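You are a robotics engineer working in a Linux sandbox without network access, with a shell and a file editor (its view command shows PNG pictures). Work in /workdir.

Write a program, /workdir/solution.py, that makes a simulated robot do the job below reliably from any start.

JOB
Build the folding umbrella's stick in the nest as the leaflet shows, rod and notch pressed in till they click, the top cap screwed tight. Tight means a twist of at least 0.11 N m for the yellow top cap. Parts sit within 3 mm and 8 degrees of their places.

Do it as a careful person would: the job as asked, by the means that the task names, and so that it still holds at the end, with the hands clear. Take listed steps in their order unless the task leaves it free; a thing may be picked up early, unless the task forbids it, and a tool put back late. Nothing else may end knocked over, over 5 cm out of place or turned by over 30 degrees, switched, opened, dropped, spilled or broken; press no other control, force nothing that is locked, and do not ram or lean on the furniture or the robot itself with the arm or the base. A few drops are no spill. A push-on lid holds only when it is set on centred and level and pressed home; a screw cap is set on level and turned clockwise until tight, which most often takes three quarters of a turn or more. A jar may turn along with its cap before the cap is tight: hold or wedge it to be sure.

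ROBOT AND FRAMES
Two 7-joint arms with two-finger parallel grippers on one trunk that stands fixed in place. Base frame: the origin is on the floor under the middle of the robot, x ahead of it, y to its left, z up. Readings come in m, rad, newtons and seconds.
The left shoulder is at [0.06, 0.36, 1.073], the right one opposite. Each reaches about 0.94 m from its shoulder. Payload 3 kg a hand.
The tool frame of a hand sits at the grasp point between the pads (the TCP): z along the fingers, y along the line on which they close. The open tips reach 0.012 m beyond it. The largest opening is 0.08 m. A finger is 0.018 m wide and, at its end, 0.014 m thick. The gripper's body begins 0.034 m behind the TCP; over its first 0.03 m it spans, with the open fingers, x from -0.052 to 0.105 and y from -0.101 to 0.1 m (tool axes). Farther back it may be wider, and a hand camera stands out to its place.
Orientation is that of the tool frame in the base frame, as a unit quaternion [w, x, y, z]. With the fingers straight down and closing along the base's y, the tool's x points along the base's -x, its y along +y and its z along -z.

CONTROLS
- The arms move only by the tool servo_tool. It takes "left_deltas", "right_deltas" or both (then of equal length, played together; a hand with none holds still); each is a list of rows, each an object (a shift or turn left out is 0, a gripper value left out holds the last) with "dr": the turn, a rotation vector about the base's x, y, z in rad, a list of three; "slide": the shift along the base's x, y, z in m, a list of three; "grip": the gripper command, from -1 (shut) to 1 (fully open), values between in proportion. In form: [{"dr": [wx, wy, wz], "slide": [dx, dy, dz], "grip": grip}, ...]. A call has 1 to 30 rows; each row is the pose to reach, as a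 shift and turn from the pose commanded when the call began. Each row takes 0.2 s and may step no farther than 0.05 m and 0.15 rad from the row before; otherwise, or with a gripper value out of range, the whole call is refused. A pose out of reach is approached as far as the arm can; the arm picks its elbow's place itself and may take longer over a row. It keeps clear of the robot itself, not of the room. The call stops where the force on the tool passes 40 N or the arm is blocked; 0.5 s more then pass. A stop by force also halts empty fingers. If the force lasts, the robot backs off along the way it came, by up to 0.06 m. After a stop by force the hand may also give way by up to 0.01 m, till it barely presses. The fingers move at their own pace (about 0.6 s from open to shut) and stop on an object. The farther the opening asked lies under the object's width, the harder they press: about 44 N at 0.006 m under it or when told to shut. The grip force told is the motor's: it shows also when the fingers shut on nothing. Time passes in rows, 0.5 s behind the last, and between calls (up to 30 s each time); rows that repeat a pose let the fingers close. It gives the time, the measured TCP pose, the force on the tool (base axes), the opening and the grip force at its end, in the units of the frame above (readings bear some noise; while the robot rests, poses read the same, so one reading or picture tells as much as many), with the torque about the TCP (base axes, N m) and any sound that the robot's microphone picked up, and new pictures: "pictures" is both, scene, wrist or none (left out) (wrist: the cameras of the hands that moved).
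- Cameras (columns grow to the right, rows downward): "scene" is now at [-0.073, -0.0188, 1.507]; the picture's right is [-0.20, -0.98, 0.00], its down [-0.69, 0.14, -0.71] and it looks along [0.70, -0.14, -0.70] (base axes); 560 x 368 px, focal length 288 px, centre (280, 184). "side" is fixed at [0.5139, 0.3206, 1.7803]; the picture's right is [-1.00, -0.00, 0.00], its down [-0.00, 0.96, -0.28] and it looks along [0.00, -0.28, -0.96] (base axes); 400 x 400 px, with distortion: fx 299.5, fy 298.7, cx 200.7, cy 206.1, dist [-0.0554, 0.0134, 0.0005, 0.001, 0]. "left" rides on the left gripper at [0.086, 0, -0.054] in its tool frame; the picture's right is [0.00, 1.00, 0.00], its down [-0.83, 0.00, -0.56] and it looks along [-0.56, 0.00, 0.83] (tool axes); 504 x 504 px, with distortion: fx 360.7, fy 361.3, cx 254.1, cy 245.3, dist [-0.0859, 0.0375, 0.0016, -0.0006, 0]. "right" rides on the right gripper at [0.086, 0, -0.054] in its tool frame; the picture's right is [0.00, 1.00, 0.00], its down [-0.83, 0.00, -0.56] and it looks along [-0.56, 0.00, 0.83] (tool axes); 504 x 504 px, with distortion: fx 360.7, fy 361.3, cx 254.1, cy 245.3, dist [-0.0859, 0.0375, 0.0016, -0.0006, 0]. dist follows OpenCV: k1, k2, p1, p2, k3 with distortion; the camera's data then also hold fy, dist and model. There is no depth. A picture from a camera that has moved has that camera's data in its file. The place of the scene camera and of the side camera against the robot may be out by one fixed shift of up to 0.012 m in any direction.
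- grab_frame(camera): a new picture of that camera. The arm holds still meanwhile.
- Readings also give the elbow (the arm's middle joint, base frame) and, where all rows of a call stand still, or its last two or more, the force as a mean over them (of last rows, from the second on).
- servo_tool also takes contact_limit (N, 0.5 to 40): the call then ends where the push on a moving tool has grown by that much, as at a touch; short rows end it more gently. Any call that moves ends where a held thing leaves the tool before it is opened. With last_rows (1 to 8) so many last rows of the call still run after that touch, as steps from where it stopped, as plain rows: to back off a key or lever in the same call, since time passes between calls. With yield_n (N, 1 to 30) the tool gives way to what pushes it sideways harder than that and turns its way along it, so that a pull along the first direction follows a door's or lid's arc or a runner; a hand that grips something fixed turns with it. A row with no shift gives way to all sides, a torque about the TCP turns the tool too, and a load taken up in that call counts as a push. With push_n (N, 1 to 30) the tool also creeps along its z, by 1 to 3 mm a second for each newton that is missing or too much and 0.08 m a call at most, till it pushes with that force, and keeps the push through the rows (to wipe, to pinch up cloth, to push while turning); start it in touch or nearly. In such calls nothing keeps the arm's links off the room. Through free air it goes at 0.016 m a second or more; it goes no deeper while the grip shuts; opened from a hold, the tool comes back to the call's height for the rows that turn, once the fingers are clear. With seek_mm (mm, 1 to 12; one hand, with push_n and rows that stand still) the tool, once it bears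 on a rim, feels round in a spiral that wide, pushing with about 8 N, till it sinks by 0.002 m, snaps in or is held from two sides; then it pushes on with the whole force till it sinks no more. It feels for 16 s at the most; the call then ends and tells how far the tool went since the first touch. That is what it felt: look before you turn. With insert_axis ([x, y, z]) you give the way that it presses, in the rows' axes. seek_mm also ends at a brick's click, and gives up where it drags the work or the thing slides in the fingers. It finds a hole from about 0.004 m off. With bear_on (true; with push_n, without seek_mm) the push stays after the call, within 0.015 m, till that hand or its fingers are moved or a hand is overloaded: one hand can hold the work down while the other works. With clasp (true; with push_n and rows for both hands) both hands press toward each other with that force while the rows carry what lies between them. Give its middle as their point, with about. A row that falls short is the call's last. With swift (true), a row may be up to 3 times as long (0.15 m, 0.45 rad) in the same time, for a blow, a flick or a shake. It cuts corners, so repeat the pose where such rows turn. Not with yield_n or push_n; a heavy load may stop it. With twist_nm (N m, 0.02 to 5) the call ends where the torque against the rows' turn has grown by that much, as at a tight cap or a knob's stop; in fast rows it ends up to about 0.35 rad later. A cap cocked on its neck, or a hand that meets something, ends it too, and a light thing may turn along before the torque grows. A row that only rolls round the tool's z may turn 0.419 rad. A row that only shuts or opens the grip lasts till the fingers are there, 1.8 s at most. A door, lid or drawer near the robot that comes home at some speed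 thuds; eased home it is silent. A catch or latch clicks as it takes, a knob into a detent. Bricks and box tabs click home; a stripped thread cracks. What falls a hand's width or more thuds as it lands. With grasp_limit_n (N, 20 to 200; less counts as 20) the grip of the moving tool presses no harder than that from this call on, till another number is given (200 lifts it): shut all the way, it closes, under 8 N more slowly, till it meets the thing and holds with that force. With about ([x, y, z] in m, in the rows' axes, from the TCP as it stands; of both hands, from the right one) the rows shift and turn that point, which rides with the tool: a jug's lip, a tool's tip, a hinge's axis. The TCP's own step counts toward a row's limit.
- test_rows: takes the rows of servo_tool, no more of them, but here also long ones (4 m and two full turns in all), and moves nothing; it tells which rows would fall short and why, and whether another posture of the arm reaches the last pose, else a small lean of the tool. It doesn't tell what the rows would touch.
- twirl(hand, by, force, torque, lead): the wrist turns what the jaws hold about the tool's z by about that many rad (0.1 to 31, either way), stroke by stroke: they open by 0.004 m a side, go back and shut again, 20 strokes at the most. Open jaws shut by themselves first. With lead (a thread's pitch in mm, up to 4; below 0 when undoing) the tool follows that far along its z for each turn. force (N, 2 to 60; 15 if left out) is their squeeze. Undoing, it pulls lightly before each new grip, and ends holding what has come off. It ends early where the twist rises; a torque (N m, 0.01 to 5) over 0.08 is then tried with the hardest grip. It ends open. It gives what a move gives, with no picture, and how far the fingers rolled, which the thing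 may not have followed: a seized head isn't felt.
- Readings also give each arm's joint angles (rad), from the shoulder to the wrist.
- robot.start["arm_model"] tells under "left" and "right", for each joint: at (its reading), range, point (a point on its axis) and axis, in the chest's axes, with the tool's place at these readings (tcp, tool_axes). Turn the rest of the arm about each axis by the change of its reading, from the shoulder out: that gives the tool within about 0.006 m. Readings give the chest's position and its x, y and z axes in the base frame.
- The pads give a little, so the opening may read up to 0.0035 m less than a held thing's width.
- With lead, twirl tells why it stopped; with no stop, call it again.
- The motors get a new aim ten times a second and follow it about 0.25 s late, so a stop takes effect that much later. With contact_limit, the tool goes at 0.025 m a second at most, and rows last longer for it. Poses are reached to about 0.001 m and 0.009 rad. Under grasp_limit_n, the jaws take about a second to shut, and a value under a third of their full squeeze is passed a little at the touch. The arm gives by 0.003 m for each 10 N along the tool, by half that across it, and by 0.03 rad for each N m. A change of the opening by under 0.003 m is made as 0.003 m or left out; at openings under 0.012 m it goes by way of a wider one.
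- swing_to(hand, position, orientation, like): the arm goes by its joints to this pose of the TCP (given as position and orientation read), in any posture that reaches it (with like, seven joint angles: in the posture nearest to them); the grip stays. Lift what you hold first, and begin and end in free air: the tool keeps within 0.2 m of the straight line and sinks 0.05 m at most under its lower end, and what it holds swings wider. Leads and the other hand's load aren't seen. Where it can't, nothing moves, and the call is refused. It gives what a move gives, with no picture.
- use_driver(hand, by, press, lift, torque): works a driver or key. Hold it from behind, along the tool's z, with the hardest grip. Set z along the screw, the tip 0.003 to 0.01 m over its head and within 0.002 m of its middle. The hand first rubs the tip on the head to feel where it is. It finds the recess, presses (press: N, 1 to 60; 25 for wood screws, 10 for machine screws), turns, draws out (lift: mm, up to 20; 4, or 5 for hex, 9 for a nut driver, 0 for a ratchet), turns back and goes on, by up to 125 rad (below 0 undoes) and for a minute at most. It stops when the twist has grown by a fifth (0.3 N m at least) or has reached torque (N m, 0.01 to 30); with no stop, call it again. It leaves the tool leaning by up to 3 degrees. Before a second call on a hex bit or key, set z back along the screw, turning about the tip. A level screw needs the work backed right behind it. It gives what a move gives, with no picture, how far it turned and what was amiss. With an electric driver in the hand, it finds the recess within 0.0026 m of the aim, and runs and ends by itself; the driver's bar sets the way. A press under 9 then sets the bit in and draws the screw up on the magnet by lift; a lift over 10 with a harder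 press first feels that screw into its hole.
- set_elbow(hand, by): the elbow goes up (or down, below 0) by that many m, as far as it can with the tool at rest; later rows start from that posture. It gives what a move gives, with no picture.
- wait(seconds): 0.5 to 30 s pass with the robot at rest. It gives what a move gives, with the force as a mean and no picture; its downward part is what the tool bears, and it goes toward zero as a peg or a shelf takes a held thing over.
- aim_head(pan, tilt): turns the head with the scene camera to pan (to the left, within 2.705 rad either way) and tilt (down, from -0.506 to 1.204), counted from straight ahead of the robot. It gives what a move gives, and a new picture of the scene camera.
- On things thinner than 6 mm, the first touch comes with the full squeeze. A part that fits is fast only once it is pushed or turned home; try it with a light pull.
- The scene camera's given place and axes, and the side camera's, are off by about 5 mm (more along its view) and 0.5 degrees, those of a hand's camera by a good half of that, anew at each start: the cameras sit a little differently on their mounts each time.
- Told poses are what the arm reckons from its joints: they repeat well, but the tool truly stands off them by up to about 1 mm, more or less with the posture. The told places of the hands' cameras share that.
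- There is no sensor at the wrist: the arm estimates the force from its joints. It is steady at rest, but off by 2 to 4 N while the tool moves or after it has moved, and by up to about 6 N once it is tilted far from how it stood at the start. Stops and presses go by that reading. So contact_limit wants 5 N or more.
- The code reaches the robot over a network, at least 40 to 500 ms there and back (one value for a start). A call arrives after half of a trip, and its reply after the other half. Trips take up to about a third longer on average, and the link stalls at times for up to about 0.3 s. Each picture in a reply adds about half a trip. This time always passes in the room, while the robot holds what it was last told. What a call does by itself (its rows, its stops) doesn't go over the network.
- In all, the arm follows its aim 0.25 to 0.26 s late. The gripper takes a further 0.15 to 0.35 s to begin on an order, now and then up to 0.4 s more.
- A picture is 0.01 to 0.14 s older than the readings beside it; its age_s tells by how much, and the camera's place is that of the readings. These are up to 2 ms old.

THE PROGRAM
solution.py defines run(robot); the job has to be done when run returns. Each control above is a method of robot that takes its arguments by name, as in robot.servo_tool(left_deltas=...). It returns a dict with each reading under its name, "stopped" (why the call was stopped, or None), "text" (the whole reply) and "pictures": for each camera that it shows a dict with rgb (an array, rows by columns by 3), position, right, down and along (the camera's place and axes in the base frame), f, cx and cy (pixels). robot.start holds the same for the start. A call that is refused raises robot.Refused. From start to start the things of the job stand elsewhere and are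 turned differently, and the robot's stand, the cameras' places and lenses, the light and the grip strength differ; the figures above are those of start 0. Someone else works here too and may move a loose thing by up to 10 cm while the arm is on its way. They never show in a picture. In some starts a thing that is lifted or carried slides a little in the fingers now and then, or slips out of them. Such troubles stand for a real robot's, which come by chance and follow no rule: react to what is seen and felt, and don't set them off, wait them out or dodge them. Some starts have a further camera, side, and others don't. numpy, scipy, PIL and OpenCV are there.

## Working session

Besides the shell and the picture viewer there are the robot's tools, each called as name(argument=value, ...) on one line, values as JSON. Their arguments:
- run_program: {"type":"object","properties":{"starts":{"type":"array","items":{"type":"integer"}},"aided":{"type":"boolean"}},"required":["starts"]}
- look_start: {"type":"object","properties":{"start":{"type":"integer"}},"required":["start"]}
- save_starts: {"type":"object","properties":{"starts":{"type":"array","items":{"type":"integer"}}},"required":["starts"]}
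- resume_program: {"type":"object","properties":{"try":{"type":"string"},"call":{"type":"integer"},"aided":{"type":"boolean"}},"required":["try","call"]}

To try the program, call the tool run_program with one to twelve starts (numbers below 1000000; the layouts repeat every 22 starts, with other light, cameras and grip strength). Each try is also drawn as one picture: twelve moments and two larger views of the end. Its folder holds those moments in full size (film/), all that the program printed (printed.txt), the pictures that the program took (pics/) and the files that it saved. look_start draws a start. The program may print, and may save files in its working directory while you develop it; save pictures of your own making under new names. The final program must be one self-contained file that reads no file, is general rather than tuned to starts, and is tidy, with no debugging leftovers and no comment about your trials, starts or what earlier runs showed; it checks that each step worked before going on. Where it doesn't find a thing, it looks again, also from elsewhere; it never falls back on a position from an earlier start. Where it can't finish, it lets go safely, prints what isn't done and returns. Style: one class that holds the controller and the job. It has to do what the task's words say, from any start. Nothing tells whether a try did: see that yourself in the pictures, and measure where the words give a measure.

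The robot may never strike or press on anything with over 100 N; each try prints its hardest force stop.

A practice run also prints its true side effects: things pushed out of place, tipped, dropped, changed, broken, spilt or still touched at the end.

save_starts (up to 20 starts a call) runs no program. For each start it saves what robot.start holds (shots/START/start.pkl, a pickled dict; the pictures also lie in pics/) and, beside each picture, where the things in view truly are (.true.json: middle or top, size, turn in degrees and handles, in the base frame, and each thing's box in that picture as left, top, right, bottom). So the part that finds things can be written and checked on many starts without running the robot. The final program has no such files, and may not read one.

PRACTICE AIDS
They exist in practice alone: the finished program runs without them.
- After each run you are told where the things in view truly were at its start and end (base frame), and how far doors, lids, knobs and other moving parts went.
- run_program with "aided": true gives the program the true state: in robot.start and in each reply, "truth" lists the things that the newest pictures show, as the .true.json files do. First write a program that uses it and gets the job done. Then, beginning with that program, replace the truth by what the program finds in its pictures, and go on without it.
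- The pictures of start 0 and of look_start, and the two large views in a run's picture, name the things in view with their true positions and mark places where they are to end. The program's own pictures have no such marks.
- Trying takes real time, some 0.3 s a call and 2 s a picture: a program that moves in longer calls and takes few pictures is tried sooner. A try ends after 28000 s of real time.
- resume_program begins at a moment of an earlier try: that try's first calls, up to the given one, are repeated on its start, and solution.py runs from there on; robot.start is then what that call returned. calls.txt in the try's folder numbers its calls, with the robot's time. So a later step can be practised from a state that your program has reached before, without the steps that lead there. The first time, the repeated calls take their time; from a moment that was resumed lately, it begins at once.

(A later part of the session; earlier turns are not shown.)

```bash
cd /workdir && md5sum solution.py v/final_a.py && ls src tools && wc -l solution.py && ls runs | tail -30 && cat runs/041_start39/calls.txt | tail -60
```

```text
7a979d726ab6147fd1636db5bb46fc80  solution.py
7a979d726ab6147fd1636db5bb46fc80  v/final_a.py
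src:
00_head.py
10_helpers.py
12_shapes.py
15_class.py
20_arm.py
30_move.py
40_see.py
50_find.py
60_look.py
70_grasp.py
80_job.py
90_run.py

tools:
base.py
bias.py
collect.py
data.py
dbg.py
dev.py
dims.py
ed.py
exp.py
fits.py
lg.sh
longs.py
mk.sh
mont.py
off.py
offs.py
ov.py
plans.py
st.py
sum.sh
1697 solution.py
031_start20
031_start21
032_start22
032_start23
032_start24
032_start25
032_start26
032_start27
039_start22
039_start24
039_start505
039_start510
039_start535
039_start571
040_start28
040_start29
040_start30
040_start31
040_start32
040_start33
040_start34
040_start35
041_start36
041_start37
041_start38
041_start39
041_start40
041_start41
041_start42
041_start43
308 619.4 s servo_tool
309 626.2 s twirl
310 629.3 s servo_tool
311 636.4 s twirl
312 639.5 s servo_tool
313 646.3 s twirl
314 649.4 s servo_tool
315 656.6 s twirl
316 659.8 s servo_tool
317 666.6 s twirl
318 669.7 s servo_tool
319 676.5 s twirl
320 679.6 s servo_tool
321 686.4 s twirl
322 689.5 s servo_tool
323 696.3 s twirl
324 699.4 s servo_tool
325 706.2 s twirl
326 709.3 s servo_tool
327 716.1 s twirl
328 719.2 s servo_tool
329 726.0 s twirl
330 729.1 s servo_tool
331 735.9 s twirl
332 739.0 s servo_tool
333 745.8 s twirl
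334 748.9 s servo_tool
335 755.8 s twirl
336 758.9 s servo_tool
337 765.7 s twirl
338 768.8 s servo_tool
339 775.6 s twirl
340 778.7 s servo_tool
341 785.5 s twirl
342 788.6 s servo_tool
343 795.4 s twirl
344 798.5 s servo_tool
345 805.3 s twirl
346 808.4 s servo_tool
347 810.1 s servo_tool
348 811.4 s servo_tool
349 814.1 s servo_tool
350 815.6 s servo_tool
351 818.7 s servo_tool
352 820.2 s servo_tool
353 821.2 s servo_tool
354 824.4 s servo_tool
355 825.9 s servo_tool
356 827.0 s servo_tool
357 828.5 s servo_tool
358 829.8 s servo_tool
359 831.1 s servo_tool
360 832.6 s servo_tool
361 836.1 s swing_to
362 836.9 s servo_tool
363 839.8 s swing_to
364 841.6 s swing_to
365 844.3 s swing_to
366 846.0 s swing_to
367 847.7 s swing_to
```

```bash
cd /workdir && ls runs/041_start39 && cat runs/041_start39/printed.txt && grep -n "def turn_tight" -A90 solution.py
```

```text
calls.txt
film
film.png
pics
printed.txt
solution.py
The stick is built and its cap is tight.
1602:    def turn_tight(self, stance):
1603-        """Runs the cap down its thread, then wrings it till it has withstood the twist twice running."""
1604-        hand, place, snug, proofs = stance.hand, self.reach_for("cap", stance), False, 0
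1605-        lowest, sink = self.seated("cap").p[2] + CAP_GRIP - THREAD, PITCH * stance.stroke / (2 * np.pi)
1606-        try:
1607-            for _ in range(int(1.8 * THREAD / sink)):
1608-                if snug or place[2] < lowest + sink:
1609-                    proofs = proofs + 1 if self.wring(stance) else 0
1610-                else:
1611-                    snug = self.call("twirl", hand=hand, by=stance.stroke, torque=TIGHT, lead=PITCH / MM)["stopped"]
1612-                if proofs == 2:
1613-                    return
1614-                place[2] = max(place[2] - sink, lowest)
1615-                self.glide(hand, place, stance.R)
1616-            raise RuntimeError("the cap did not come tight")
1617-        finally:
1618-            self.withdraw(stance)
1619-
1620-    def screw_cap(self):
1621-        """Screws the cap tight while the other hand keeps the notch from turning."""
1622-        plan = self.screw_plan()
1623-        turner, holder = plan.turner, plan.holder
1624-        self.park(turner.hand)
1625-        self.reach_for("notch", holder)
1626-        try:
1627-            self.shut_on(holder.hand, "notch", SKIRT_WIDTH)
1628-            self.turn_tight(turner)
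1629-        finally:
1630-            self.withdraw(holder)
1631-        tight = body("cap", self.seated("cap").p - THREAD * Z)
1632-        self.confirm(tight, self.watch(holder.hand, tight.p), 1.2 * MM)
1633-
1634-    def is_on(self, name):
1635-        """Whether the part was last seen in its place, and has clicked if it is to."""
1636-        thing, seated = self.bodies[name], self.seated(name)
1637-        return (self.threaded(thing) and thing.p[2] - seated.p[2] < 3 * MM and angle_between(thing.R[:, 2], Z) < 0.08
1638-                and (self.clicked or not PARTS[name].clicks))
1639-
1640-    def add(self, name):
1641-        """Fetches a part and puts it on the stick, beginning anew where something goes wrong."""
1642-        moves, self.clicked = 0, False
1643-        for attempt in range(10):
1644-            try:
1645-                if attempt or name not in ON_BOARD:
1646-                    self.locate(name)
1647-                if self.is_on(name):
1648-                    sunk = np.clip(self.seated(name).p[2] - self.bodies[name].p[2], 0, THREAD) * (name == "cap")
1649-                    self.bodies[name] = body(name, self.seated(name).p - sunk * Z)
1650-                else:
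1651-                    plan = self.choose_plan(name, moves)
1652-                    self.pick(name, plan)
1653-                    if not plan.to_stick:
1654-                        self.put_down(plan.put)
1655-                        moves += 1
1656-                        continue
1657-                    self.insert(plan.put)
1658-                return self.screw_cap() if name == "cap" else None
1659-            except self.troubles as trouble:
1660-                print(f"Trying again: {trouble}.")
1661-                self.empty_hands()
1662-        raise RuntimeError(f"the {name} could not be put on")
1663-
1664-    def carries(self, hand):
1665-        """Whether something hangs in the fingers, clear of the stick."""
1666-        return self.held[hand] and self.opening(hand) > 3 * MM and not self.threaded(self.in_hand(hand))
1667-
1668-    def empty_hands(self):
1669-        """Sets down what is still carried, at worst on whatever is below, and opens the fingers."""
1670-        for hand in OTHER:
1671-            if self.carries(hand):
1672-                with contextlib.suppress(*self.troubles):
1673-                    self.set_aside(hand)
1674-            if self.carries(hand):
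1675-                self.shift(hand, (self.bench - self.pose(hand)[0][2]) * Z, step=0.01, contact_limit=6)
1676-            if self.held[hand]:
1677-                self.let_go(hand)
1678-
1679-    def build(self):
1680-        """Does the job, or as much of it as can be done, and takes the hands away."""
1681-        try:
1682-            self.learn_bench()
1683-            for name in PARTS:
1684-                self.add(name)
1685-                self.done.append(name)
1686-            print("The stick is built and its cap is tight.")
1687-        except self.troubles as trouble:
1688-            print(f"Giving up: {trouble}. Not done: {', '.join(name for name in PARTS if name not in self.done)}.")
1689-            with contextlib.suppress(*self.troubles):
1690-                self.empty_hands()
1691-        for hand in OTHER:
1692-            with contextlib.suppress(*self.troubles):
```

```bash
cd /workdir && sed -n 1380,1632p solution.py
```

```text
                    if room.max() > 0:
                        holder = useful[np.argmax(room > 0)]
                        best = Record(cost=turner.cost + holder.cost, turner=turner, holder=holder)
        if np.isinf(best.cost):
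            raise RuntimeError("the hands can't get at the notch and the cap together")
        return best

    # ---------------------------------------------------------------- handling parts

    def grips_width(self, hand, width):
        return -4 * MM < self.opening(hand) - width < 2.5 * MM

    def shut_on(self, hand, name, width, **options):
        """Shuts the fingers on a part; again where a stop has halted them."""
        shut = any(not self.shift(hand, opening=0.0, **options)["stopped"] for _ in range(3))
        if not shut or not self.grips_width(hand, width):
            raise RuntimeError(f"the fingers did not close on the {name}")

    def check_hold(self, hand):
        name = self.held[hand].name
        if not self.grips_width(hand, PARTS[name].width):
            raise RuntimeError(f"the {name} is no longer in the {hand} hand")

    def in_hand(self, hand):
        """Where the held part is."""
        return carried(self.held[hand], *self.pose(hand))

    def others(self, name):
        return [thing for key, thing in self.bodies.items() if key != name and len(thing.shape.bands)]

    def reach_for(self, name, stance):
        """Takes a last look at a part and brings the open fingers round it. Gives the TCP's place."""
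        hand, thing = stance.hand, self.bodies[name]
        self.set_fingers(hand, stance.opening)
        self.travel(hand, stance.before)
        seen = self.fit(thing, self.photograph(hand), freedom(np.diag([1.5, 1.5, 0.2]) * MM), 0.0, self.others(name))
        if seen.support < 0.22:
            raise RuntimeError(f"the {name} is no longer where it was")
        self.bodies[name], place = seen, stance.p + seen.p - thing.p
        self.glide(hand, place + 0.6 * stance.way_out, stance.R)
        # Fingertips that come down to the level on which the part lies feel for that level.
        over_ground = (place + FINGER_TIP * stance.R[:, 2])[2] - cover_of(seen)[:, 2].min()
        beyond = 2 * MM * (abs(over_ground) < 2.5 * MM and not self.threaded(seen))
        self.glide(hand, place - beyond * Z, stance.R, contact_limit=6 if beyond else 8)
        if np.linalg.norm(self.pose(hand)[0] - place + beyond * Z) > 3 * MM + beyond:
            self.shift(hand, stance.way_out)
            raise RuntimeError(f"the fingers met something on their way to the {name}")
        return place

    def pick(self, name, plan):
        """Grips the part and lifts it."""
        hand, stance = plan.hand, plan.pick
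        self.park(OTHER[hand])
        self.reach_for(name, stance)
        try:
            self.shut_on(hand, name, PARTS[name].width)
        except RuntimeError:
            self.withdraw(stance)
            raise
        held = seen_from(self.bodies.pop(name), *self.pose(hand))
        held = held if held.R[:, 2] @ plan.held.R[:, 2] > 0 else flipped(held)
        self.held[hand] = body(name, held.p * [1, 0, 1], R=axes_from(held.R[:, 2] * [1, 0, 1], Y))
        self.shift(hand, APPROACH * Z, step=0.01)
        self.check_hold(hand)

    def withdraw(self, stance):
        self.set_fingers(stance.hand, stance.opening)
        self.shift(stance.hand, stance.way_out)

    def let_go(self, hand):
        """Opens the fingers and draws them off upward. Gives the pose at which the part was left."""
        thing, self.held[hand] = self.in_hand(hand), None
        self.set_fingers(hand, PARTS[thing.name].width + SPARE_OPENING)
        self.shift(hand, 0.04 * Z, step=0.012)
        return thing

    def put_down(self, stance):
        """Sets the held part on the bench."""
        hand, name = stance.hand, self.held[stance.hand].name
        self.travel(hand, stance.before)
        self.glide(hand, stance.p - 0.5 * MM * Z, stance.R, step=0.005, contact_limit=6)
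        self.bodies[name] = self.let_go(hand)

    def set_aside(self, hand):
        """Sets the held part down wherever there is room for it."""
        self.park(OTHER[hand])
        held, world = self.held[hand], self.world()
        for goal in self.bench_goals(held.name):
            stance = self.stance(hand, self.hand_poses(held, goal.feet, goal.axes, goal.rise * Z, world), world)
            if stance.cost < np.inf:
                return self.put_down(stance)

    # ---------------------------------------------------------------- building the stick

    def watch(self, hand, target, postures=(), shunned=()):
        """Points this hand's camera at the target across the other's view. Gives the cameras that show it.

        It leaves room for the other arm's postures, and looks from another side than the shunned places.
        """
        holder = OTHER[hand]
        p, R = self.pose(holder)
        azimuth, elevation, distance = grid(np.arange(24) * np.pi / 12, np.radians([8, 20, 35]),
                                            [0.16, 0.21, 0.27, 0.33])
        ways = bearing(azimuth, elevation)
        eyes = target + ways * distance[:, None]
        across = np.abs(unit(ways * [1, 1, 0]) @ unit((p + R @ self.arms[holder].eye - target) * [1, 1, 0] + 1e-9))
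        fixed = np.vstack([self.clutter, cover_of(self.bodies["leaflet"]), self.arm_as_obstacle(holder)])
        price = 8 * distance + 3 * across ** 2 + elevation + 4 * self.sight_price(eyes, target, fixed)
        for place in shunned:
            price += 6 * np.maximum(0, 1 - angle_between(ways * [1, 1, 0], (place - target) * [1, 1, 0]))
        self.set_fingers(hand, WIDE_OPEN)
        aimed = self.aim_camera(hand, eyes, target, price, 0.015, [self.arm_as_obstacle(holder, q) for q in postures])
        return list(OTHER) if aimed else [holder]

    def views_of_stick(self, cameras, newcomer):
        """New views, shifted so that they show what is built so far where it is known to stand."""
        views, nest = self.photograph(*cameras), self.bodies["nest"]
        stick = self.fit(body(len(self.done), nest.p, R=nest.R), views,
                         freedom(np.diag([0.5, 0.5, 0.1]) * MM, [0.006 * X, 0.006 * Y]), 1.5, [newcomer], 0.005)
        for view, offset in zip(views, stick.offsets):
            view.offset = offset
        return views

    def measure(self, hand, cameras):
        """Measures the held part and the one that it goes onto, in the same pictures. Tells whether it could."""
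        views = self.views_of_stick(cameras, self.in_hand(hand))
        self.check_hold(hand)
        expected, (p, R) = self.in_hand(hand), self.pose(hand)
        onto = PARTS[expected.name].onto
        base = self.fit(self.bodies[onto], views, freedom(np.diag([0.8, 0.8, 0.01]) * MM, [0.008 * X, 0.008 * Y]),
                        0.0, [expected, *self.others(onto)], 0.005)
        slides = freedom((R * [2 * MM, 0.3 * MM, 3 * MM]).T, [0.005 * np.cross(R[:, 1], expected.R[:, 2])])
        pivot = np.hstack([np.cross(0.06 * R[:, 1], on_axis(expected, 0.5) - p), 0.06 * R[:, 1]])
        held = None
        for slide, gain in ((0.3, 1.0), (1.0, 1.12), (3.0, 1.25)):
            seen = self.fit(expected, views, slide * np.vstack([slides, pivot]), 0.5, [base, *self.others(onto)], 0.02)
            held = seen if not held or seen.support > gain * held.support else held
        if min(base.support, held.support) > 0.15:
            self.bodies[onto], self.held[hand] = base, seen_from(held, p, R)
        return min(base.support, held.support) > 0.15

    def bring_foot(self, hand, offset, upright=False, **options):
        """Moves the held part's foot to that offset from the stick's mouth, and sets the part upright if asked."""
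        held, (p, R) = self.in_hand(hand), self.pose(hand)
        spin = turn(np.cross(held.R[:, 2], Z) * upright)
        reply = self.glide(hand, self.mouth(held.name) + offset + spin @ (p - held.p), spin @ R, **options)
        self.check_hold(hand)
        # A long part may slide along its axis unseen; by as much as it did, it touches the mouth early.
        early = self.in_hand(hand).p[2] - self.mouth(held.name)[2]
        if reply["stopped"] and held.name in LONG and early > 2 * MM:
            self.held[hand].p = self.held[hand].p - early * self.held[hand].R[:, 2]

    def line_up(self, hand, cameras):
        """Brings the held part upright and over the middle of the stick. Tells whether it got there."""
        for _ in range(4):
            if not self.measure(hand, cameras):
                return False
            held = self.in_hand(hand)
            off = held.p - self.mouth(held.name) - HOVER * Z
            if np.hypot(*off[:2]) < 1.5 * MM and abs(off[2]) < 4 * MM and angle_between(held.R[:, 2], Z) < 0.015:
                return True
            self.bring_foot(hand, HOVER * Z, True)
        return np.linalg.norm(off) < 5 * MM

    def lower(self, hand, offset):
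        """Lowers the held part from that offset over the mouth, as far as it goes. Tells whether it went in."""
        for height in (7 * MM, 2.5 * MM):
            self.bring_foot(hand, offset + height * Z, contact_limit=8)
        name = self.held[hand].name
        level = self.bodies["nest"].p[2] + PARTS[name].let_go
        beyond = 1.5 * MM * (PARTS[name].let_go == PARTS[name].seat)
        self.shift(hand, (level - beyond - self.in_hand(hand).p[2]) * Z, step=0.005, contact_limit=8)
        self.check_hold(hand)
        rim = self.mouth(name)[2]
        return rim - self.in_hand(hand).p[2] > (0.15 if name in LONG else 0.5) * (rim - level)

    def press(self, hand):
        """Pushes the held part down till it clicks, and eases off again. Tells whether it clicked."""
        idle, depth = self.force(hand)[2], 0.0
        while not self.clicked and depth < 0.03 and self.force(hand)[2] - idle < 27:
            depth += 4 * MM
            if self.shift(hand, -4 * MM * Z, step=0.002)["stopped"]:
                return self.clicked
        if depth:
            self.shift(hand, min(depth, (self.force(hand)[2] - idle) / 1600) * Z, step=0.004)
        return self.clicked

    def insert(self, stance):
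        """Sets the held part onto the stick, presses it home if it is to click, and lets go."""
        hand, name, shunned = stance.hand, self.held[stance.hand].name, []
        self.travel(hand, stance.before)
        self.bring_foot(hand, HOVER * Z, contact_limit=6)
        for attempt in range(3):
            cameras = self.watch(OTHER[hand], self.mouth(name) + HOVER / 2 * Z, [stance.there], shunned)
            shunned.append(self.pose(OTHER[hand])[0])
            around = (1 + 0.6 * attempt) * MM * bearing((np.arange(6 * bool(attempt)) + attempt / 2) * np.pi / 3)
            if self.line_up(hand, cameras) and any(self.lower(hand, offset) for offset in [np.zeros(3), *around]):
                if not PARTS[name].clicks or self.press(hand):
                    self.bodies[name] = self.let_go(hand)
                    return self.confirm(self.seated(name), cameras, 3.5 * MM)
            self.shift(hand, (self.mouth(name)[2] + HOVER - self.in_hand(hand).p[2]) * Z, step=0.01)
            self.check_hold(hand)
        raise RuntimeError(f"the {name} does not go into its place")

    def confirm(self, wanted, cameras, tolerance):
        """Checks in new pictures that a part sits on the stick, within the tolerance over the wanted height."""
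        name = wanted.name
        seen = self.fit(wanted, self.views_of_stick(cameras, wanted),
                        freedom(np.diag([1, 1, 1.5]) * MM, [0.01 * X, 0.01 * Y]), 0.5, self.others(name), 0.01)
        if seen.support < 0.2 or not -3.5 * MM < seen.p[2] - wanted.p[2] < tolerance:
            raise RuntimeError(f"the {name} does not sit in its place")
        self.bodies[name] = body(name, seen.p * [1, 1, 0] + wanted.p[2] * Z)

    def wring(self, stance):
        """Turns the cap by a stroke with a firm grip. Tells whether it withstood the twist from the outset."""
        hand = stance.hand
        self.shut_on(hand, "cap", PARTS["cap"].width, grasp_limit_n=CAP_SQUEEZE)
        withstood = "torque grew" in self.shift(hand, twist=-0.25 * Z, twist_nm=TIGHT)["text"]
        self.glide(hand, self.pose(hand)[0], turn(-stance.stroke * Z) @ stance.R)
        self.set_fingers(hand, stance.opening)
        return withstood

    def turn_tight(self, stance):
        """Runs the cap down its thread, then wrings it till it has withstood the twist twice running."""
        hand, place, snug, proofs = stance.hand, self.reach_for("cap", stance), False, 0
        lowest, sink = self.seated("cap").p[2] + CAP_GRIP - THREAD, PITCH * stance.stroke / (2 * np.pi)
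        try:
            for _ in range(int(1.8 * THREAD / sink)):
                if snug or place[2] < lowest + sink:
                    proofs = proofs + 1 if self.wring(stance) else 0
                else:
                    snug = self.call("twirl", hand=hand, by=stance.stroke, torque=TIGHT, lead=PITCH / MM)["stopped"]
                if proofs == 2:
                    return
                place[2] = max(place[2] - sink, lowest)
                self.glide(hand, place, stance.R)
            raise RuntimeError("the cap did not come tight")
        finally:
            self.withdraw(stance)

    def screw_cap(self):
        """Screws the cap tight while the other hand keeps the notch from turning."""
        plan = self.screw_plan()
        turner, holder = plan.turner, plan.holder
        self.park(turner.hand)
        self.reach_for("notch", holder)
        try:
            self.shut_on(holder.hand, "notch", SKIRT_WIDTH)
            self.turn_tight(turner)
        finally:
            self.withdraw(holder)
        tight = body("cap", self.seated("cap").p - THREAD * Z)
        self.confirm(tight, self.watch(holder.hand, tight.p), 1.2 * MM)
```

```bash
cd /workdir && for r in runs/040_* runs/041_*; do echo -n "$r twirls: "; grep -c twirl $r/calls.txt | tr '\n' ' '; awk '/twirl/{l=NR} {a[NR]=$0} END{n=0; for(i=l+1;i<=NR;i++){ if (a[i] ~ /swing_to/) break; n++}; print " servo after last twirl:", n, " total", a[NR]}' $r/calls.txt; done; cat tools/dev.py; cat tools/lg.sh; cat tools/mk.sh
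```

```text
runs/040_start28 twirls: 16  servo after last twirl: 15  total 390 908.3 s swing_to
runs/040_start29 twirls: 15  servo after last twirl: 20  total 388 845.1 s swing_to
runs/040_start30 twirls: 19  servo after last twirl: 20  total 341 882.6 s swing_to
runs/040_start31 twirls: 31  servo after last twirl: 15  total 408 992.9 s swing_to
runs/040_start32 twirls: 24  servo after last twirl: 15  total 332 776.8 s swing_to
runs/040_start33 twirls: 15  servo after last twirl: 20  total 334 764.7 s swing_to
runs/040_start34 twirls: 23  servo after last twirl: 20  total 338 809.9 s swing_to
runs/040_start35 twirls: 19  servo after last twirl: 15  total 347 785.9 s swing_to
runs/041_start36 twirls: 24  servo after last twirl: 15  total 334 777.6 s swing_to
runs/041_start37 twirls: 16  servo after last twirl: 15  total 530 1091.1 s swing_to
runs/041_start38 twirls: 24  servo after last twirl: 15  total 349 768.5 s swing_to
runs/041_start39 twirls: 24  servo after last twirl: 15  total 367 847.7 s swing_to
runs/041_start40 twirls: 30  servo after last twirl: 25  total 389 850.1 s swing_to
runs/041_start41 twirls: 24  servo after last twirl: 15  total 337 839.5 s swing_to
runs/041_start42 twirls: 23  servo after last twirl: 20  total 395 863.1 s swing_to
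runs/041_start43 twirls: 24  servo after last twirl: 25  total 378 898.7 s swing_to


import pickle, time, traceback
_LOG = open('log.txt', 'w')
np.set_printoptions(suppress=True, linewidth=220, precision=2)
_NAMES = {'handle': 'yellow handle', 'runner': 'blue runner', 'notch': 'grey notch', 'cap': 'yellow top cap', 'rod': 'thin inner rod', 'silver tube': 'silver tube', 'black tube': 'black tube', 'rosette': 'white rosette', 'nest': 'handle nest', 'board': 'stick parts board', 'leaflet': 'stick leaflet'}
def log(*a):
    print(*[np.round(x, 2) if isinstance(x, (np.ndarray, float)) else x for x in a], file=_LOG, flush=True)

class Dev(StickBuilder):
    ncall = 0; depth = 0; nshot = 0; T = {}; stack = []; t0 = time.time()
    def say(self, *a): log(f"{self.ncall:3d} {self.state['time_s']:5.0f} " + '  ' * len(self.stack), *a)
    def call(self, control, **k):
        self.ncall += 1
        r = super().call(control, **k)
        for t in r.get('truth') or []: self.T[t['name']] = t
        heard = [l for l in r['text'].split('\n') if 'heard' in l]
        if r['stopped'] or heard or control == 'twirl' or k.get('contact_limit') or k.get('twist_nm'):
            h = k.get('hand') or ('left' if 'left_deltas' in k else 'right')
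            self.say('.', control, h, r['stopped'], heard, self.pose(h)[0] * 1000, 'F', self.force(h), 'open', self.opening(h) * 1000)
            if control == 'twirl' or k.get('twist_nm'): self.say('   ', [l for l in r['text'].split('\n') if 'roll' in l or 'strok' in l or 'twist' in l], 'q7', self.joints(h)[6], 'T', r[h + '_ft_torque'][2], r[OTHER[h] + '_ft_torque'][2], [(n[:3], self.T[_NAMES[n]]['centre'][2], self.T[_NAMES[n]].get('yaw')) for n in ('cap', 'notch') if _NAMES[n] in self.T])
        return r
    def truth(self, thing):
        t = self.T.get(_NAMES.get(thing.name))
        return '' if not t or thing.name not in PARTS else f"err {(on_axis(thing, .5) - t['centre']) * 1000} true tilt {t['tilt']}"
    def tell(self, t): return f"{t.name} {t.p * 1000} tilt {np.degrees(angle_between(t.R[:, 2], Z)):.1f} s {getattr(t, 'support', 0):.2f} lead {getattr(t, 'lead', 0):.2f} {self.truth(t)}"
    def fit(self, thing, views, ways, slack=0.0, others=(), zoom=0.0):
        r = super().fit(thing, views, ways, slack, others, zoom)
        if self.stack and self.stack[-1] not in ('learn_bench', 'inspect', 'locate', 'candidates', 'recognise'):
            self.say('fit', self.tell(r), 'moved', (r.p - thing.p) * 1000, 'off', np.ravel(r.offsets))
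            self.dump(r, views, others)
        return r
    def dump(self, r, views, others):
        ims = []
        for v, off in zip(views, r.offsets):
            v = Record(**vars(v)); v.offset = off
            c = on_axis(r, .5); u = self.project(v, c); mm = max(30, r.shape.height * 620)
            s = 150 / (mm / 1000 / max((c - v.p) @ v.R[:, 2], .02) * v.focal[0])
            M = np.array([[s, 0, 150 - s * u[0]], [0, s, 150 - s * u[1]]])
            im = cv2.warpAffine((255 * (v.rgb / 255) ** .8).astype(np.uint8), M, (300, 300), flags=cv2.INTER_CUBIC)
            for x in self.outline(v, r, others)[1] @ M[:, :2].T + M[:, 2]: cv2.circle(im, (int(x[0] * 16), int(x[1] * 16)), 10, (255, 0, 0), -1, cv2.LINE_AA, 4)
            cv2.putText(im, f"{self.ncall} {self.stack[-1][:7]} {r.name} {v.hand[0]} {r.support:.2f}", (3, 14), 0, .45, (0, 255, 0), 1)
            ims.append(im)
        self.nshot += 1
        cv2.imwrite(f"fit_{self.ncall:03d}_{self.nshot:03d}.jpg", np.hstack(ims)[:, :, ::-1])
    def photograph(self, *hands):
        views = super().photograph(*hands)
        strip = lambda v: v and Record(**{a: b for a, b in vars(v).items() if a != 'shape'})
        pics = {h: {**self.state['pictures'][h], 'rgb': cv2.imencode('.jpg', np.asarray(self.state['pictures'][h]['rgb']), [1, 97])[1]} for h in hands if h in self.state['pictures']}
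        pickle.dump(dict(pics=pics, state={k: v for k, v in self.state.items() if k not in ('pictures', 'arm_model')}, bodies={k: strip(v) for k, v in self.bodies.items()}, held={k: strip(v) for k, v in self.held.items()}, T=self.T, arms=self.arms, bench=self.bench),
                    open(f"shot_{self.ncall:03d}_{self.stack[-1]}.pkl", 'wb'))
        return views
    def save(self, tag):
        d = {k: v for k, v in vars(self).items() if k not in ('robot', 'troubles')}
        d['first_views'] = [Record(**{**vars(v), 'slopes': None, 'masks': {}, 'rgb': v.rgb.astype(np.float16)}) for v in self.first_views] if tag == 'handle' else []
        d['state'] = {k: v for k, v in self.state.items() if k != 'pictures'}
        d['bodies'] = {k: Record(**{a: b for a, b in vars(v).items() if a != 'shape'}) for k, v in self.bodies.items()}
        d['held'] = {k: v and Record(**{a: b for a, b in vars(v).items() if a != 'shape'}) for k, v in self.held.items()}
        pickle.dump(d, open(f'state_{self.ncall:03d}_{tag}.pkl', 'wb'))

def _wrap(name):
    f = getattr(StickBuilder, name)
    def g(self, *a, **k):
        words = [x for x in a if isinstance(x, str)]
        if name in ('add', 'screw_cap'): self.say('=====', name, *words, f'real {time.time() - self.t0:.0f}s'); self.save((words or ['screw'])[0].split()[0])
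        elif name not in ('measure', 'choose_plan', 'lower', 'press', 'watch', 'inspect', 'candidates', 'recognise', 'locate'): self.say(name, *words)
        self.stack.append(name); t0 = time.time()
        try: r = f(self, *a, **k)
        except Exception as e:
            if not getattr(e, 'told', 0): self.say('TROUBLE', e, '' if type(e) is RuntimeError else traceback.format_exc()); e.told = 1
            raise
        finally: self.stack.pop()
        if name == 'inspect': self.say('inspect', r and self.tell(r))
        if name == 'candidates' and r and (self.stack[-1:] == ['learn_bench'] or a[1] == next(n for n in PARTS if n not in self.done)): self.say('candidates', *[self.tell(t) for t in r])
        if name == 'choose_plan': self.say('plan', r.hand, 'stick' if r.to_stick else 'STAGE', f"cost {r.cost:.2f} ({r.pick.cost:.2f},{r.put.cost:.2f}) lean {np.degrees(np.arctan2(r.held.R[0, 2], -r.held.R[2, 2])):.0f} foot", r.held.p * 1000, 'to', r.put.p * 1000, f"tilt {np.degrees(angle_between((r.put.R @ r.held.R)[:, 2], Z)):.0f} {time.time() - t0:.0f}s")
        if name in ('lower', 'press', 'watch', ): self.say(name, r, *([self.in_hand(a[0]).p * 1000, 'F', self.force(a[0]), self.truth(self.in_hand(a[0]))] if name != 'watch' else [self.pose(a[0])[0] * 1000]))
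        return r
    setattr(Dev, name, g)
for _n in 'learn_bench candidates recognise inspect locate choose_plan pick put_down insert watch measure line_up lower press confirm add empty_hands set_aside turn_tight screw_cap reach_for let_go overview overview_again'.split():
    if hasattr(StickBuilder, _n): _wrap(_n)

DROP = []
def _insert(self, plan, f=Dev.insert):
    name = self.held[plan.hand].name
    if name in DROP:
        DROP.remove(name); p = self.pose(plan.hand)[0]
        rng = np.random.default_rng(int(time.time())); self.shift(plan.hand, (self.mouth(name) - p) * [1, 1, 0] * rng.uniform(.2, .6) + rng.uniform(.02, .06) * Z, np.append(rng.normal(0, .08, 2), 0)); self.set_fingers(plan.hand, .02 + PARTS[name].width); self.set_fingers(plan.hand, 0); self.say('DROPPED', name); self.check_hold(plan.hand)
    return f(self, plan)
Dev.insert = _insert
def run(robot):
    b = Dev(robot)
    for t in robot.start.get('truth') or []: b.T[t['name']] = t
    import cProfile, pstats; pr = cProfile.Profile(); pr.enable()
    try: b.build()
    except Exception: log(traceback.format_exc()); print(traceback.format_exc()[-600:])
    pr.disable(); pstats.Stats(pr, stream=open('prof.txt', 'w')).sort_stats('cumtime').print_stats(60)
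    b.save('end'); log('end', b.done, f'real {time.time() - b.t0:.0f}s')
# usage: lg.sh RUN [from-pattern] ; compact log
f=$(ls -d /workdir/runs/$1* | head -1)/log.txt
sed -n "/${2:-.}/,\$p" $f | sed 's/ lead 0.00//; s/true tilt//; s/servo_tool //; s/None \[\] //; s/np\.//g; s/   */ /g; s/\[ /[/g; s/ \]/]/g' | cut -c1-${3:-170}
cd /workdir && cat src/00_head.py src/10_helpers.py src/12_shapes.py src/1[5-9]*.py src/[2-8]*.py > core.py && cat core.py "$@" > solution.py
```

```bash
cd /workdir && cat > solution.py <<'EOF'
def run(robot):
    print({k: v for k, v in robot.start.items() if k in ("text",)})
    for cam in ("scene", "left", "right"):
        r = robot.grab_frame(camera=cam)
        for t in r.get("truth") or []:
            if any(w in t["name"] for w in ("cap", "notch", "rosette", "handle", "rod")):
                print(cam, {k: v for k, v in t.items() if k != "box"})
EOF
grep -n "TIGHT\|CAP_SQUEEZE\|THREAD =\|PITCH =" v/final_a.py | head
```

```text
31:PITCH = 0.0008  # of the cap's thread
32:THREAD = 0.0032  # the cap comes down this far as it is screwed on
34:TIGHT = 0.16  # the twist that the cap has to withstand, N m
35:CAP_SQUEEZE = 25  # N; with this the fingers slide round a tight cap before they can harm its thread
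1596:        self.shut_on(hand, "cap", PARTS["cap"].width, grasp_limit_n=CAP_SQUEEZE)
1597:        withstood = "torque grew" in self.shift(hand, twist=-0.25 * Z, twist_nm=TIGHT)["text"]
1611:                    snug = self.call("twirl", hand=hand, by=stance.stroke, torque=TIGHT, lead=PITCH / MM)["stopped"]
```

resume_program(try="041_start39", call=357, aided=true)

```text
start 39: the program ran to its end; ended at 829 s after 3 calls; force stops 0; side effects: stick notch is still touched; picture: runs/042_start39/film.png
truly, at the start (base frame, m): yellow handle middle [0.661, 0.166, 0.743], turned 90.0 degrees; silver tube middle [0.78, 0.03, 0.784], turned -90.0 degrees; black tube middle [0.78, -0.03, 0.787], turned -90.0 degrees; blue runner middle [0.846, -0.113, 0.738], turned 59.0 degrees; white rosette middle [0.702, -0.03, 0.744], turned -90.0 degrees; thin inner rod middle [0.78, 0.09, 0.792], turned -90.0 degrees; grey notch middle [0.636, -0.108, 0.735], turned -165.0 degrees; yellow top cap middle [0.768, -0.173, 0.728], turned -161.0 degrees; handle nest middle [0.77, 0.23, 0.736], turned -90.0 degrees
truly, at the end (base frame, m): yellow handle middle [0.771, 0.23, 0.761], turned 46.0 degrees; black tube middle [0.771, 0.231, 0.846], turned -59.0 degrees; blue runner middle [0.771, 0.231, 0.816], turned 121.0 degrees; white rosette middle [0.771, 0.231, 0.911], turned -56.0 degrees; grey notch middle [0.771, 0.231, 0.906], turned -132.0 degrees; yellow top cap middle [0.771, 0.231, 0.922], turned 173.0 degrees; handle nest middle [0.77, 0.23, 0.736], turned -90.0 degrees; single notch middle [0.955, 0.22, 0.726], turned -90.0 degrees; single notch middle [0.955, 0.175, 0.726], turned -75.0 degrees; stretcher middle [0.878, 0.389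, 0.721], turned to 0.0 degrees (shut 0.0, open 165.0); single notch middle [0.955, 0.13, 0.726], turned -60.0 degrees; stretcher middle [0.896, 0.385, 0.721], turned to 0.0 degrees (shut 0.0, open 165.0); stretcher middle [0.912, 0.381, 0.721], turned to 0.0 degrees (shut 0.0, open 165.0); stick parts board middle [0.74, 0.0, 0.737], turned -90.0 degrees; single runner middle [1.0, 0.22, 0.742], turned -90.0 degrees; single runner middle [1.0, 0.175, 0.742], turned -70.0 degrees
truly, parts that move: stretcher turns from 0 (shut) to 165 (open) degrees: 0 at the start, 0 to 0 on the way, 0 at the end; stretcher turns from 0 (shut) to 165 (open) degrees: 0 at the start, 0 to 0 on the way, 0 at the end; stretcher turns from 0 (shut) to 165 (open) degrees: 0 at the start, 0 to 0 on the way, 0 at the end; stretcher turns from 0 (shut) to 165 (open) degrees: 0 at the start, 0 to 0 on the way, 0 at the end; handle of the blue end nippers turns from 0 (shut) to 15 (open) degrees: 15 at the start, 15 to 15 on the way, 15 at the end; stretcher turns from 0 (shut) to 165 (open) degrees: 0 at the start, 0 to 0 on the way, 0 at the end
low handle', 'centre': [0.771, 0.23, 0.761], 'size': [0.032, 0.032, 0.046], 'yaw': 46.0, 'tilt': 0, 'foot_top_z': [0.738, 0.784]}
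left {'name': 'white rosette', 'centre': [0.771, 0.231, 0.911], 'size': [0.038, 0.038, 0.004], 'yaw': -56.0, 'tilt': 0, 'foot_top_z': [0.909, 0.913]}
left {'name': 'thin inner rod', 'centre': [0.771, 0.23, 0.822], 'size': [0.007, 0.007, 0.12], 'yaw': -133.0, 'tilt': 0, 'foot_top_z': [0.762, 0.882]}
left {'name': 'grey notch', 'centre': [0.771, 0.231, 0.906], 'size': [0.031, 0.031, 0.03], 'yaw': -132.0, 'tilt': 0, 'foot_top_z': [0.891, 0.921]}
left {'name': 'yellow top cap', 'centre': [0.771, 0.231, 0.922], 'size': [0.025, 0.025, 0.017], 'yaw': 173.0, 'tilt': 0, 'foot_top_z': [0.913, 0.93]}
left {'name': 'handle nest', 'centre': [0.77, 0.23, 0.736], 'size': [0.11, 0.09, 0.032], 'yaw': -90.0, 'tilt': 0, 'foot_top_z': [0.72, 0.752]}
left {'name': 'single notch', 'centre': [0.955, 0.22, 0.726], 'size': [0.024, 0.024, 0.013], 'yaw': -90.0, 'tilt': 0, 'foot_top_z': [0.72, 0.733]}
left {'name': 'single notch', 'centre': [0.955, 0.175, 0.726], 'size': [0.024, 0.024, 0.013], 'yaw': -75.0, 'tilt': 0, 'foot_top_z': [0.72, 0.733]}
left {'name': 'single notch', 'centre': [0.955, 0.13, 0.726], 'size': [0.024, 0.024, 0.013], 'yaw': -60.0, 'tilt': 0, 'foot_top_z': [0.72, 0.733]}
right {'name': 'yellow handle', 'centre': [0.771, 0.23, 0.761], 'size': [0.032, 0.032, 0.046], 'yaw': 46.0, 'tilt': 0, 'foot_top_z': [0.738, 0.784]}
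right {'name': 'white rosette', 'centre': [0.771, 0.231, 0.911], 'size': [0.038, 0.038, 0.004], 'yaw': -56.0, 'tilt': 0, 'foot_top_z': [0.909, 0.913]}
right {'name': 'grey notch', 'centre': [0.771, 0.231, 0.906], 'size': [0.031, 0.031, 0.03], 'yaw': -132.0, 'tilt': 0, 'foot_top_z': [0.891, 0.921]}
right {'name': 'yellow top cap', 'centre': [0.771, 0.231, 0.922], 'size': [0.025, 0.025, 0.017], 'yaw': 173.0, 'tilt': 0, 'foot_top_z': [0.913, 0.93]}
right {'name': 'handle nest', 'centre': [0.77, 0.23, 0.736], 'size': [0.11, 0.09, 0.032], 'yaw': -90.0, 'tilt': 0, 'foot_top_z': [0.72, 0.752]}
right {'name': 'single notch', 'centre': [0.955, 0.22, 0.726], 'size': [0.024, 0.024, 0.013], 'yaw': -90.0, 'tilt': 0, 'foot_top_z': [0.72, 0.733]}
right {'name': 'single notch', 'centre': [0.955, 0.175, 0.726], 'size': [0.024, 0.024, 0.013], 'yaw': -75.0, 'tilt': 0, 'foot_top_z': [0.72, 0.733]}
right {'name': 'single notch', 'centre': [0.955, 0.13, 0.726], 'size': [0.024, 0.024, 0.013], 'yaw': -60.0, 'tilt': 0, 'foot_top_z': [0.72, 0.733]}
```

```bash
cd /workdir && cat > solution.py <<'EOF'
import numpy as np
def run(robot):
    s = robot.start
    hand = max(("left", "right"), key=lambda h: s[h + "_opening"] if abs(s[h + "_position"][2] - .925) < .01 else 0)
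    print(hand, [(h, s[h + "_position"], s[h + "_opening"], s[h + "_grasp_force"]) for h in ("left", "right")])
    other = "left" if hand == "right" else "right"
    def yaws(r):
        return [(t["name"][-5:], t["centre"][2], t["yaw"]) for t in r.get("truth") or [] if t["name"] in ("yellow top cap", "grey notch")]
    key = hand + "_deltas"
    r = robot.servo_tool(**{key: [{"dr": [0, 0, .1 * i]} for i in range(1, 8)]}, pictures="wrist")
    print("back", r["stopped"], yaws(r))
    r = robot.servo_tool(**{key: [{"grip": -1}] * 8}, grasp_limit_n=60, pictures="wrist")
    t0 = r[hand + "_ft_torque"][2]
    print("shut", r["stopped"], r[hand + "_opening"], t0, yaws(r))
    for i in range(14):
        r = robot.servo_tool(**{key: [{"dr": [0, 0, -.015]}] * 3}, pictures="wrist")
        print(i, r["stopped"], "T %.3f" % (r[hand + "_ft_torque"][2] - t0), "%.3f" % r[other + "_ft_torque"][2], yaws(r))
EOF
```

```text
(no output)
```

resume_program(try="041_start39", call=355, aided=true)

```text
start 39: the program ran to its end; ended at 851 s after 16 calls; force stops 0; side effects: stick notch is still touched; stick cap is still touched; picture: runs/043_start39/film.png
truly, at the start (base frame, m): yellow handle middle [0.661, 0.166, 0.743], turned 90.0 degrees; silver tube middle [0.78, 0.03, 0.784], turned -90.0 degrees; black tube middle [0.78, -0.03, 0.787], turned -90.0 degrees; blue runner middle [0.846, -0.113, 0.738], turned 59.0 degrees; white rosette middle [0.702, -0.03, 0.744], turned -90.0 degrees; thin inner rod middle [0.78, 0.09, 0.792], turned -90.0 degrees; grey notch middle [0.636, -0.108, 0.735], turned -165.0 degrees; yellow top cap middle [0.768, -0.173, 0.728], turned -161.0 degrees; handle nest middle [0.77, 0.23, 0.736], turned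 -90.0 degrees
truly, at the end (base frame, m): yellow handle middle [0.771, 0.23, 0.761], turned 46.0 degrees; black tube middle [0.771, 0.231, 0.846], turned -60.0 degrees; blue runner middle [0.771, 0.231, 0.816], turned 120.0 degrees; white rosette middle [0.771, 0.231, 0.911], turned -57.0 degrees; grey notch middle [0.772, 0.231, 0.906], turned -133.0 degrees; yellow top cap middle [0.772, 0.231, 0.921], turned 169.0 degrees; handle nest middle [0.77, 0.23, 0.736], turned -90.0 degrees; single notch middle [0.955, 0.22, 0.726], turned -90.0 degrees; single notch middle [0.955, 0.175, 0.726], turned -75.0 degrees; stretcher middle [0.878, 0.389, 0.721], turned to 0.0 degrees (shut 0.0, open 165.0); single notch middle [0.955, 0.13, 0.726], turned -60.0 degrees; stretcher middle [0.896, 0.385, 0.721], turned to 0.0 degrees (shut 0.0, open 165.0); stretcher middle [0.912, 0.381, 0.721], turned to 0.0 degrees (shut 0.0, open 165.0); stick parts board middle [0.74, 0.0, 0.737], turned -90.0 degrees; single runner middle [1.0, 0.22, 0.742], turned -90.0 degrees; single runner middle [1.0, 0.175, 0.742], turned -70.0 degrees
truly, parts that move: stretcher turns from 0 (shut) to 165 (open) degrees: 0 at the start, 0 to 0 on the way, 0 at the end; stretcher turns from 0 (shut) to 165 (open) degrees: 0 at the start, 0 to 0 on the way, 0 at the end; stretcher turns from 0 (shut) to 165 (open) degrees: 0 at the start, 0 to 0 on the way, 0 at the end; stretcher turns from 0 (shut) to 165 (open) degrees: 0 at the start, 0 to 0 on the way, 0 at the end; handle of the blue end nippers turns from 0 (shut) to 15 (open) degrees: 15 at the start, 15 to 15 on the way, 15 at the end; stretcher turns from 0 (shut) to 165 (open) degrees: 0 at the start, 0 to 0 on the way, 0 at the end
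left [('left', [0.7714, 0.2312, 0.9269], 0.0403, 0.1), ('right', [0.7673, 0.2222, 0.887], 0.0189, 26.1)]
back None [('notch', 0.906, -132.0), ('p cap', 0.922, 173.0)]
shut None 0.0244 -0.07 [('notch', 0.906, -132.0), ('p cap', 0.921, 173.0)]
0 None T 0.130 0.310 [('notch', 0.906, -132.0), ('p cap', 0.922, 173.0)]
1 None T 0.300 0.050 [('notch', 0.906, -133.0), ('p cap', 0.921, 172.0)]
2 None T 0.250 0.100 [('notch', 0.906, -133.0), ('p cap', 0.922, 172.0)]
3 None T 0.230 0.120 [('notch', 0.906, -133.0), ('p cap', 0.922, 172.0)]
4 None T 0.300 0.130 [('notch', 0.906, -133.0), ('p cap', 0.922, 171.0)]
5 None T 0.340 0.080 [('notch', 0.906, -133.0), ('p cap', 0.921, 171.0)]
6 None T 0.330 0.130 [('notch', 0.906, -133.0), ('p cap', 0.922, 171.0)]
7 None T 0.370 0.130 [('notch', 0.906, -133.0), ('p cap', 0.922, 170.0)]
8 None T 0.360 0.190 [('notch', 0.906, -133.0), ('p cap', 0.921, 170.0)]
9 None T 0.370 0.150 [('notch', 0.906, -133.0), ('p cap', 0.921, 170.0)]
10 None T 0.220 0.310 [('notch', 0.906, -133.0), ('p cap', 0.922, 170.0)]
11 None T 0.270 0.230 [('notch', 0.906, -133.0), ('p cap', 0.921, 169.0)]
12 None T 0.220 0.280 [('notch', 0.906, -133.0), ('p cap', 0.921, 169.0)]
13 None T 0.280 0.230 [('notch', 0.906, -133.0), ('p cap', 0.921, 169.0)]
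```

```bash
cd /workdir && sh tools/mk.sh tools/dev.py && python -c "import ast;ast.parse(open('solution.py').read())"
```

```text
(no output)
```

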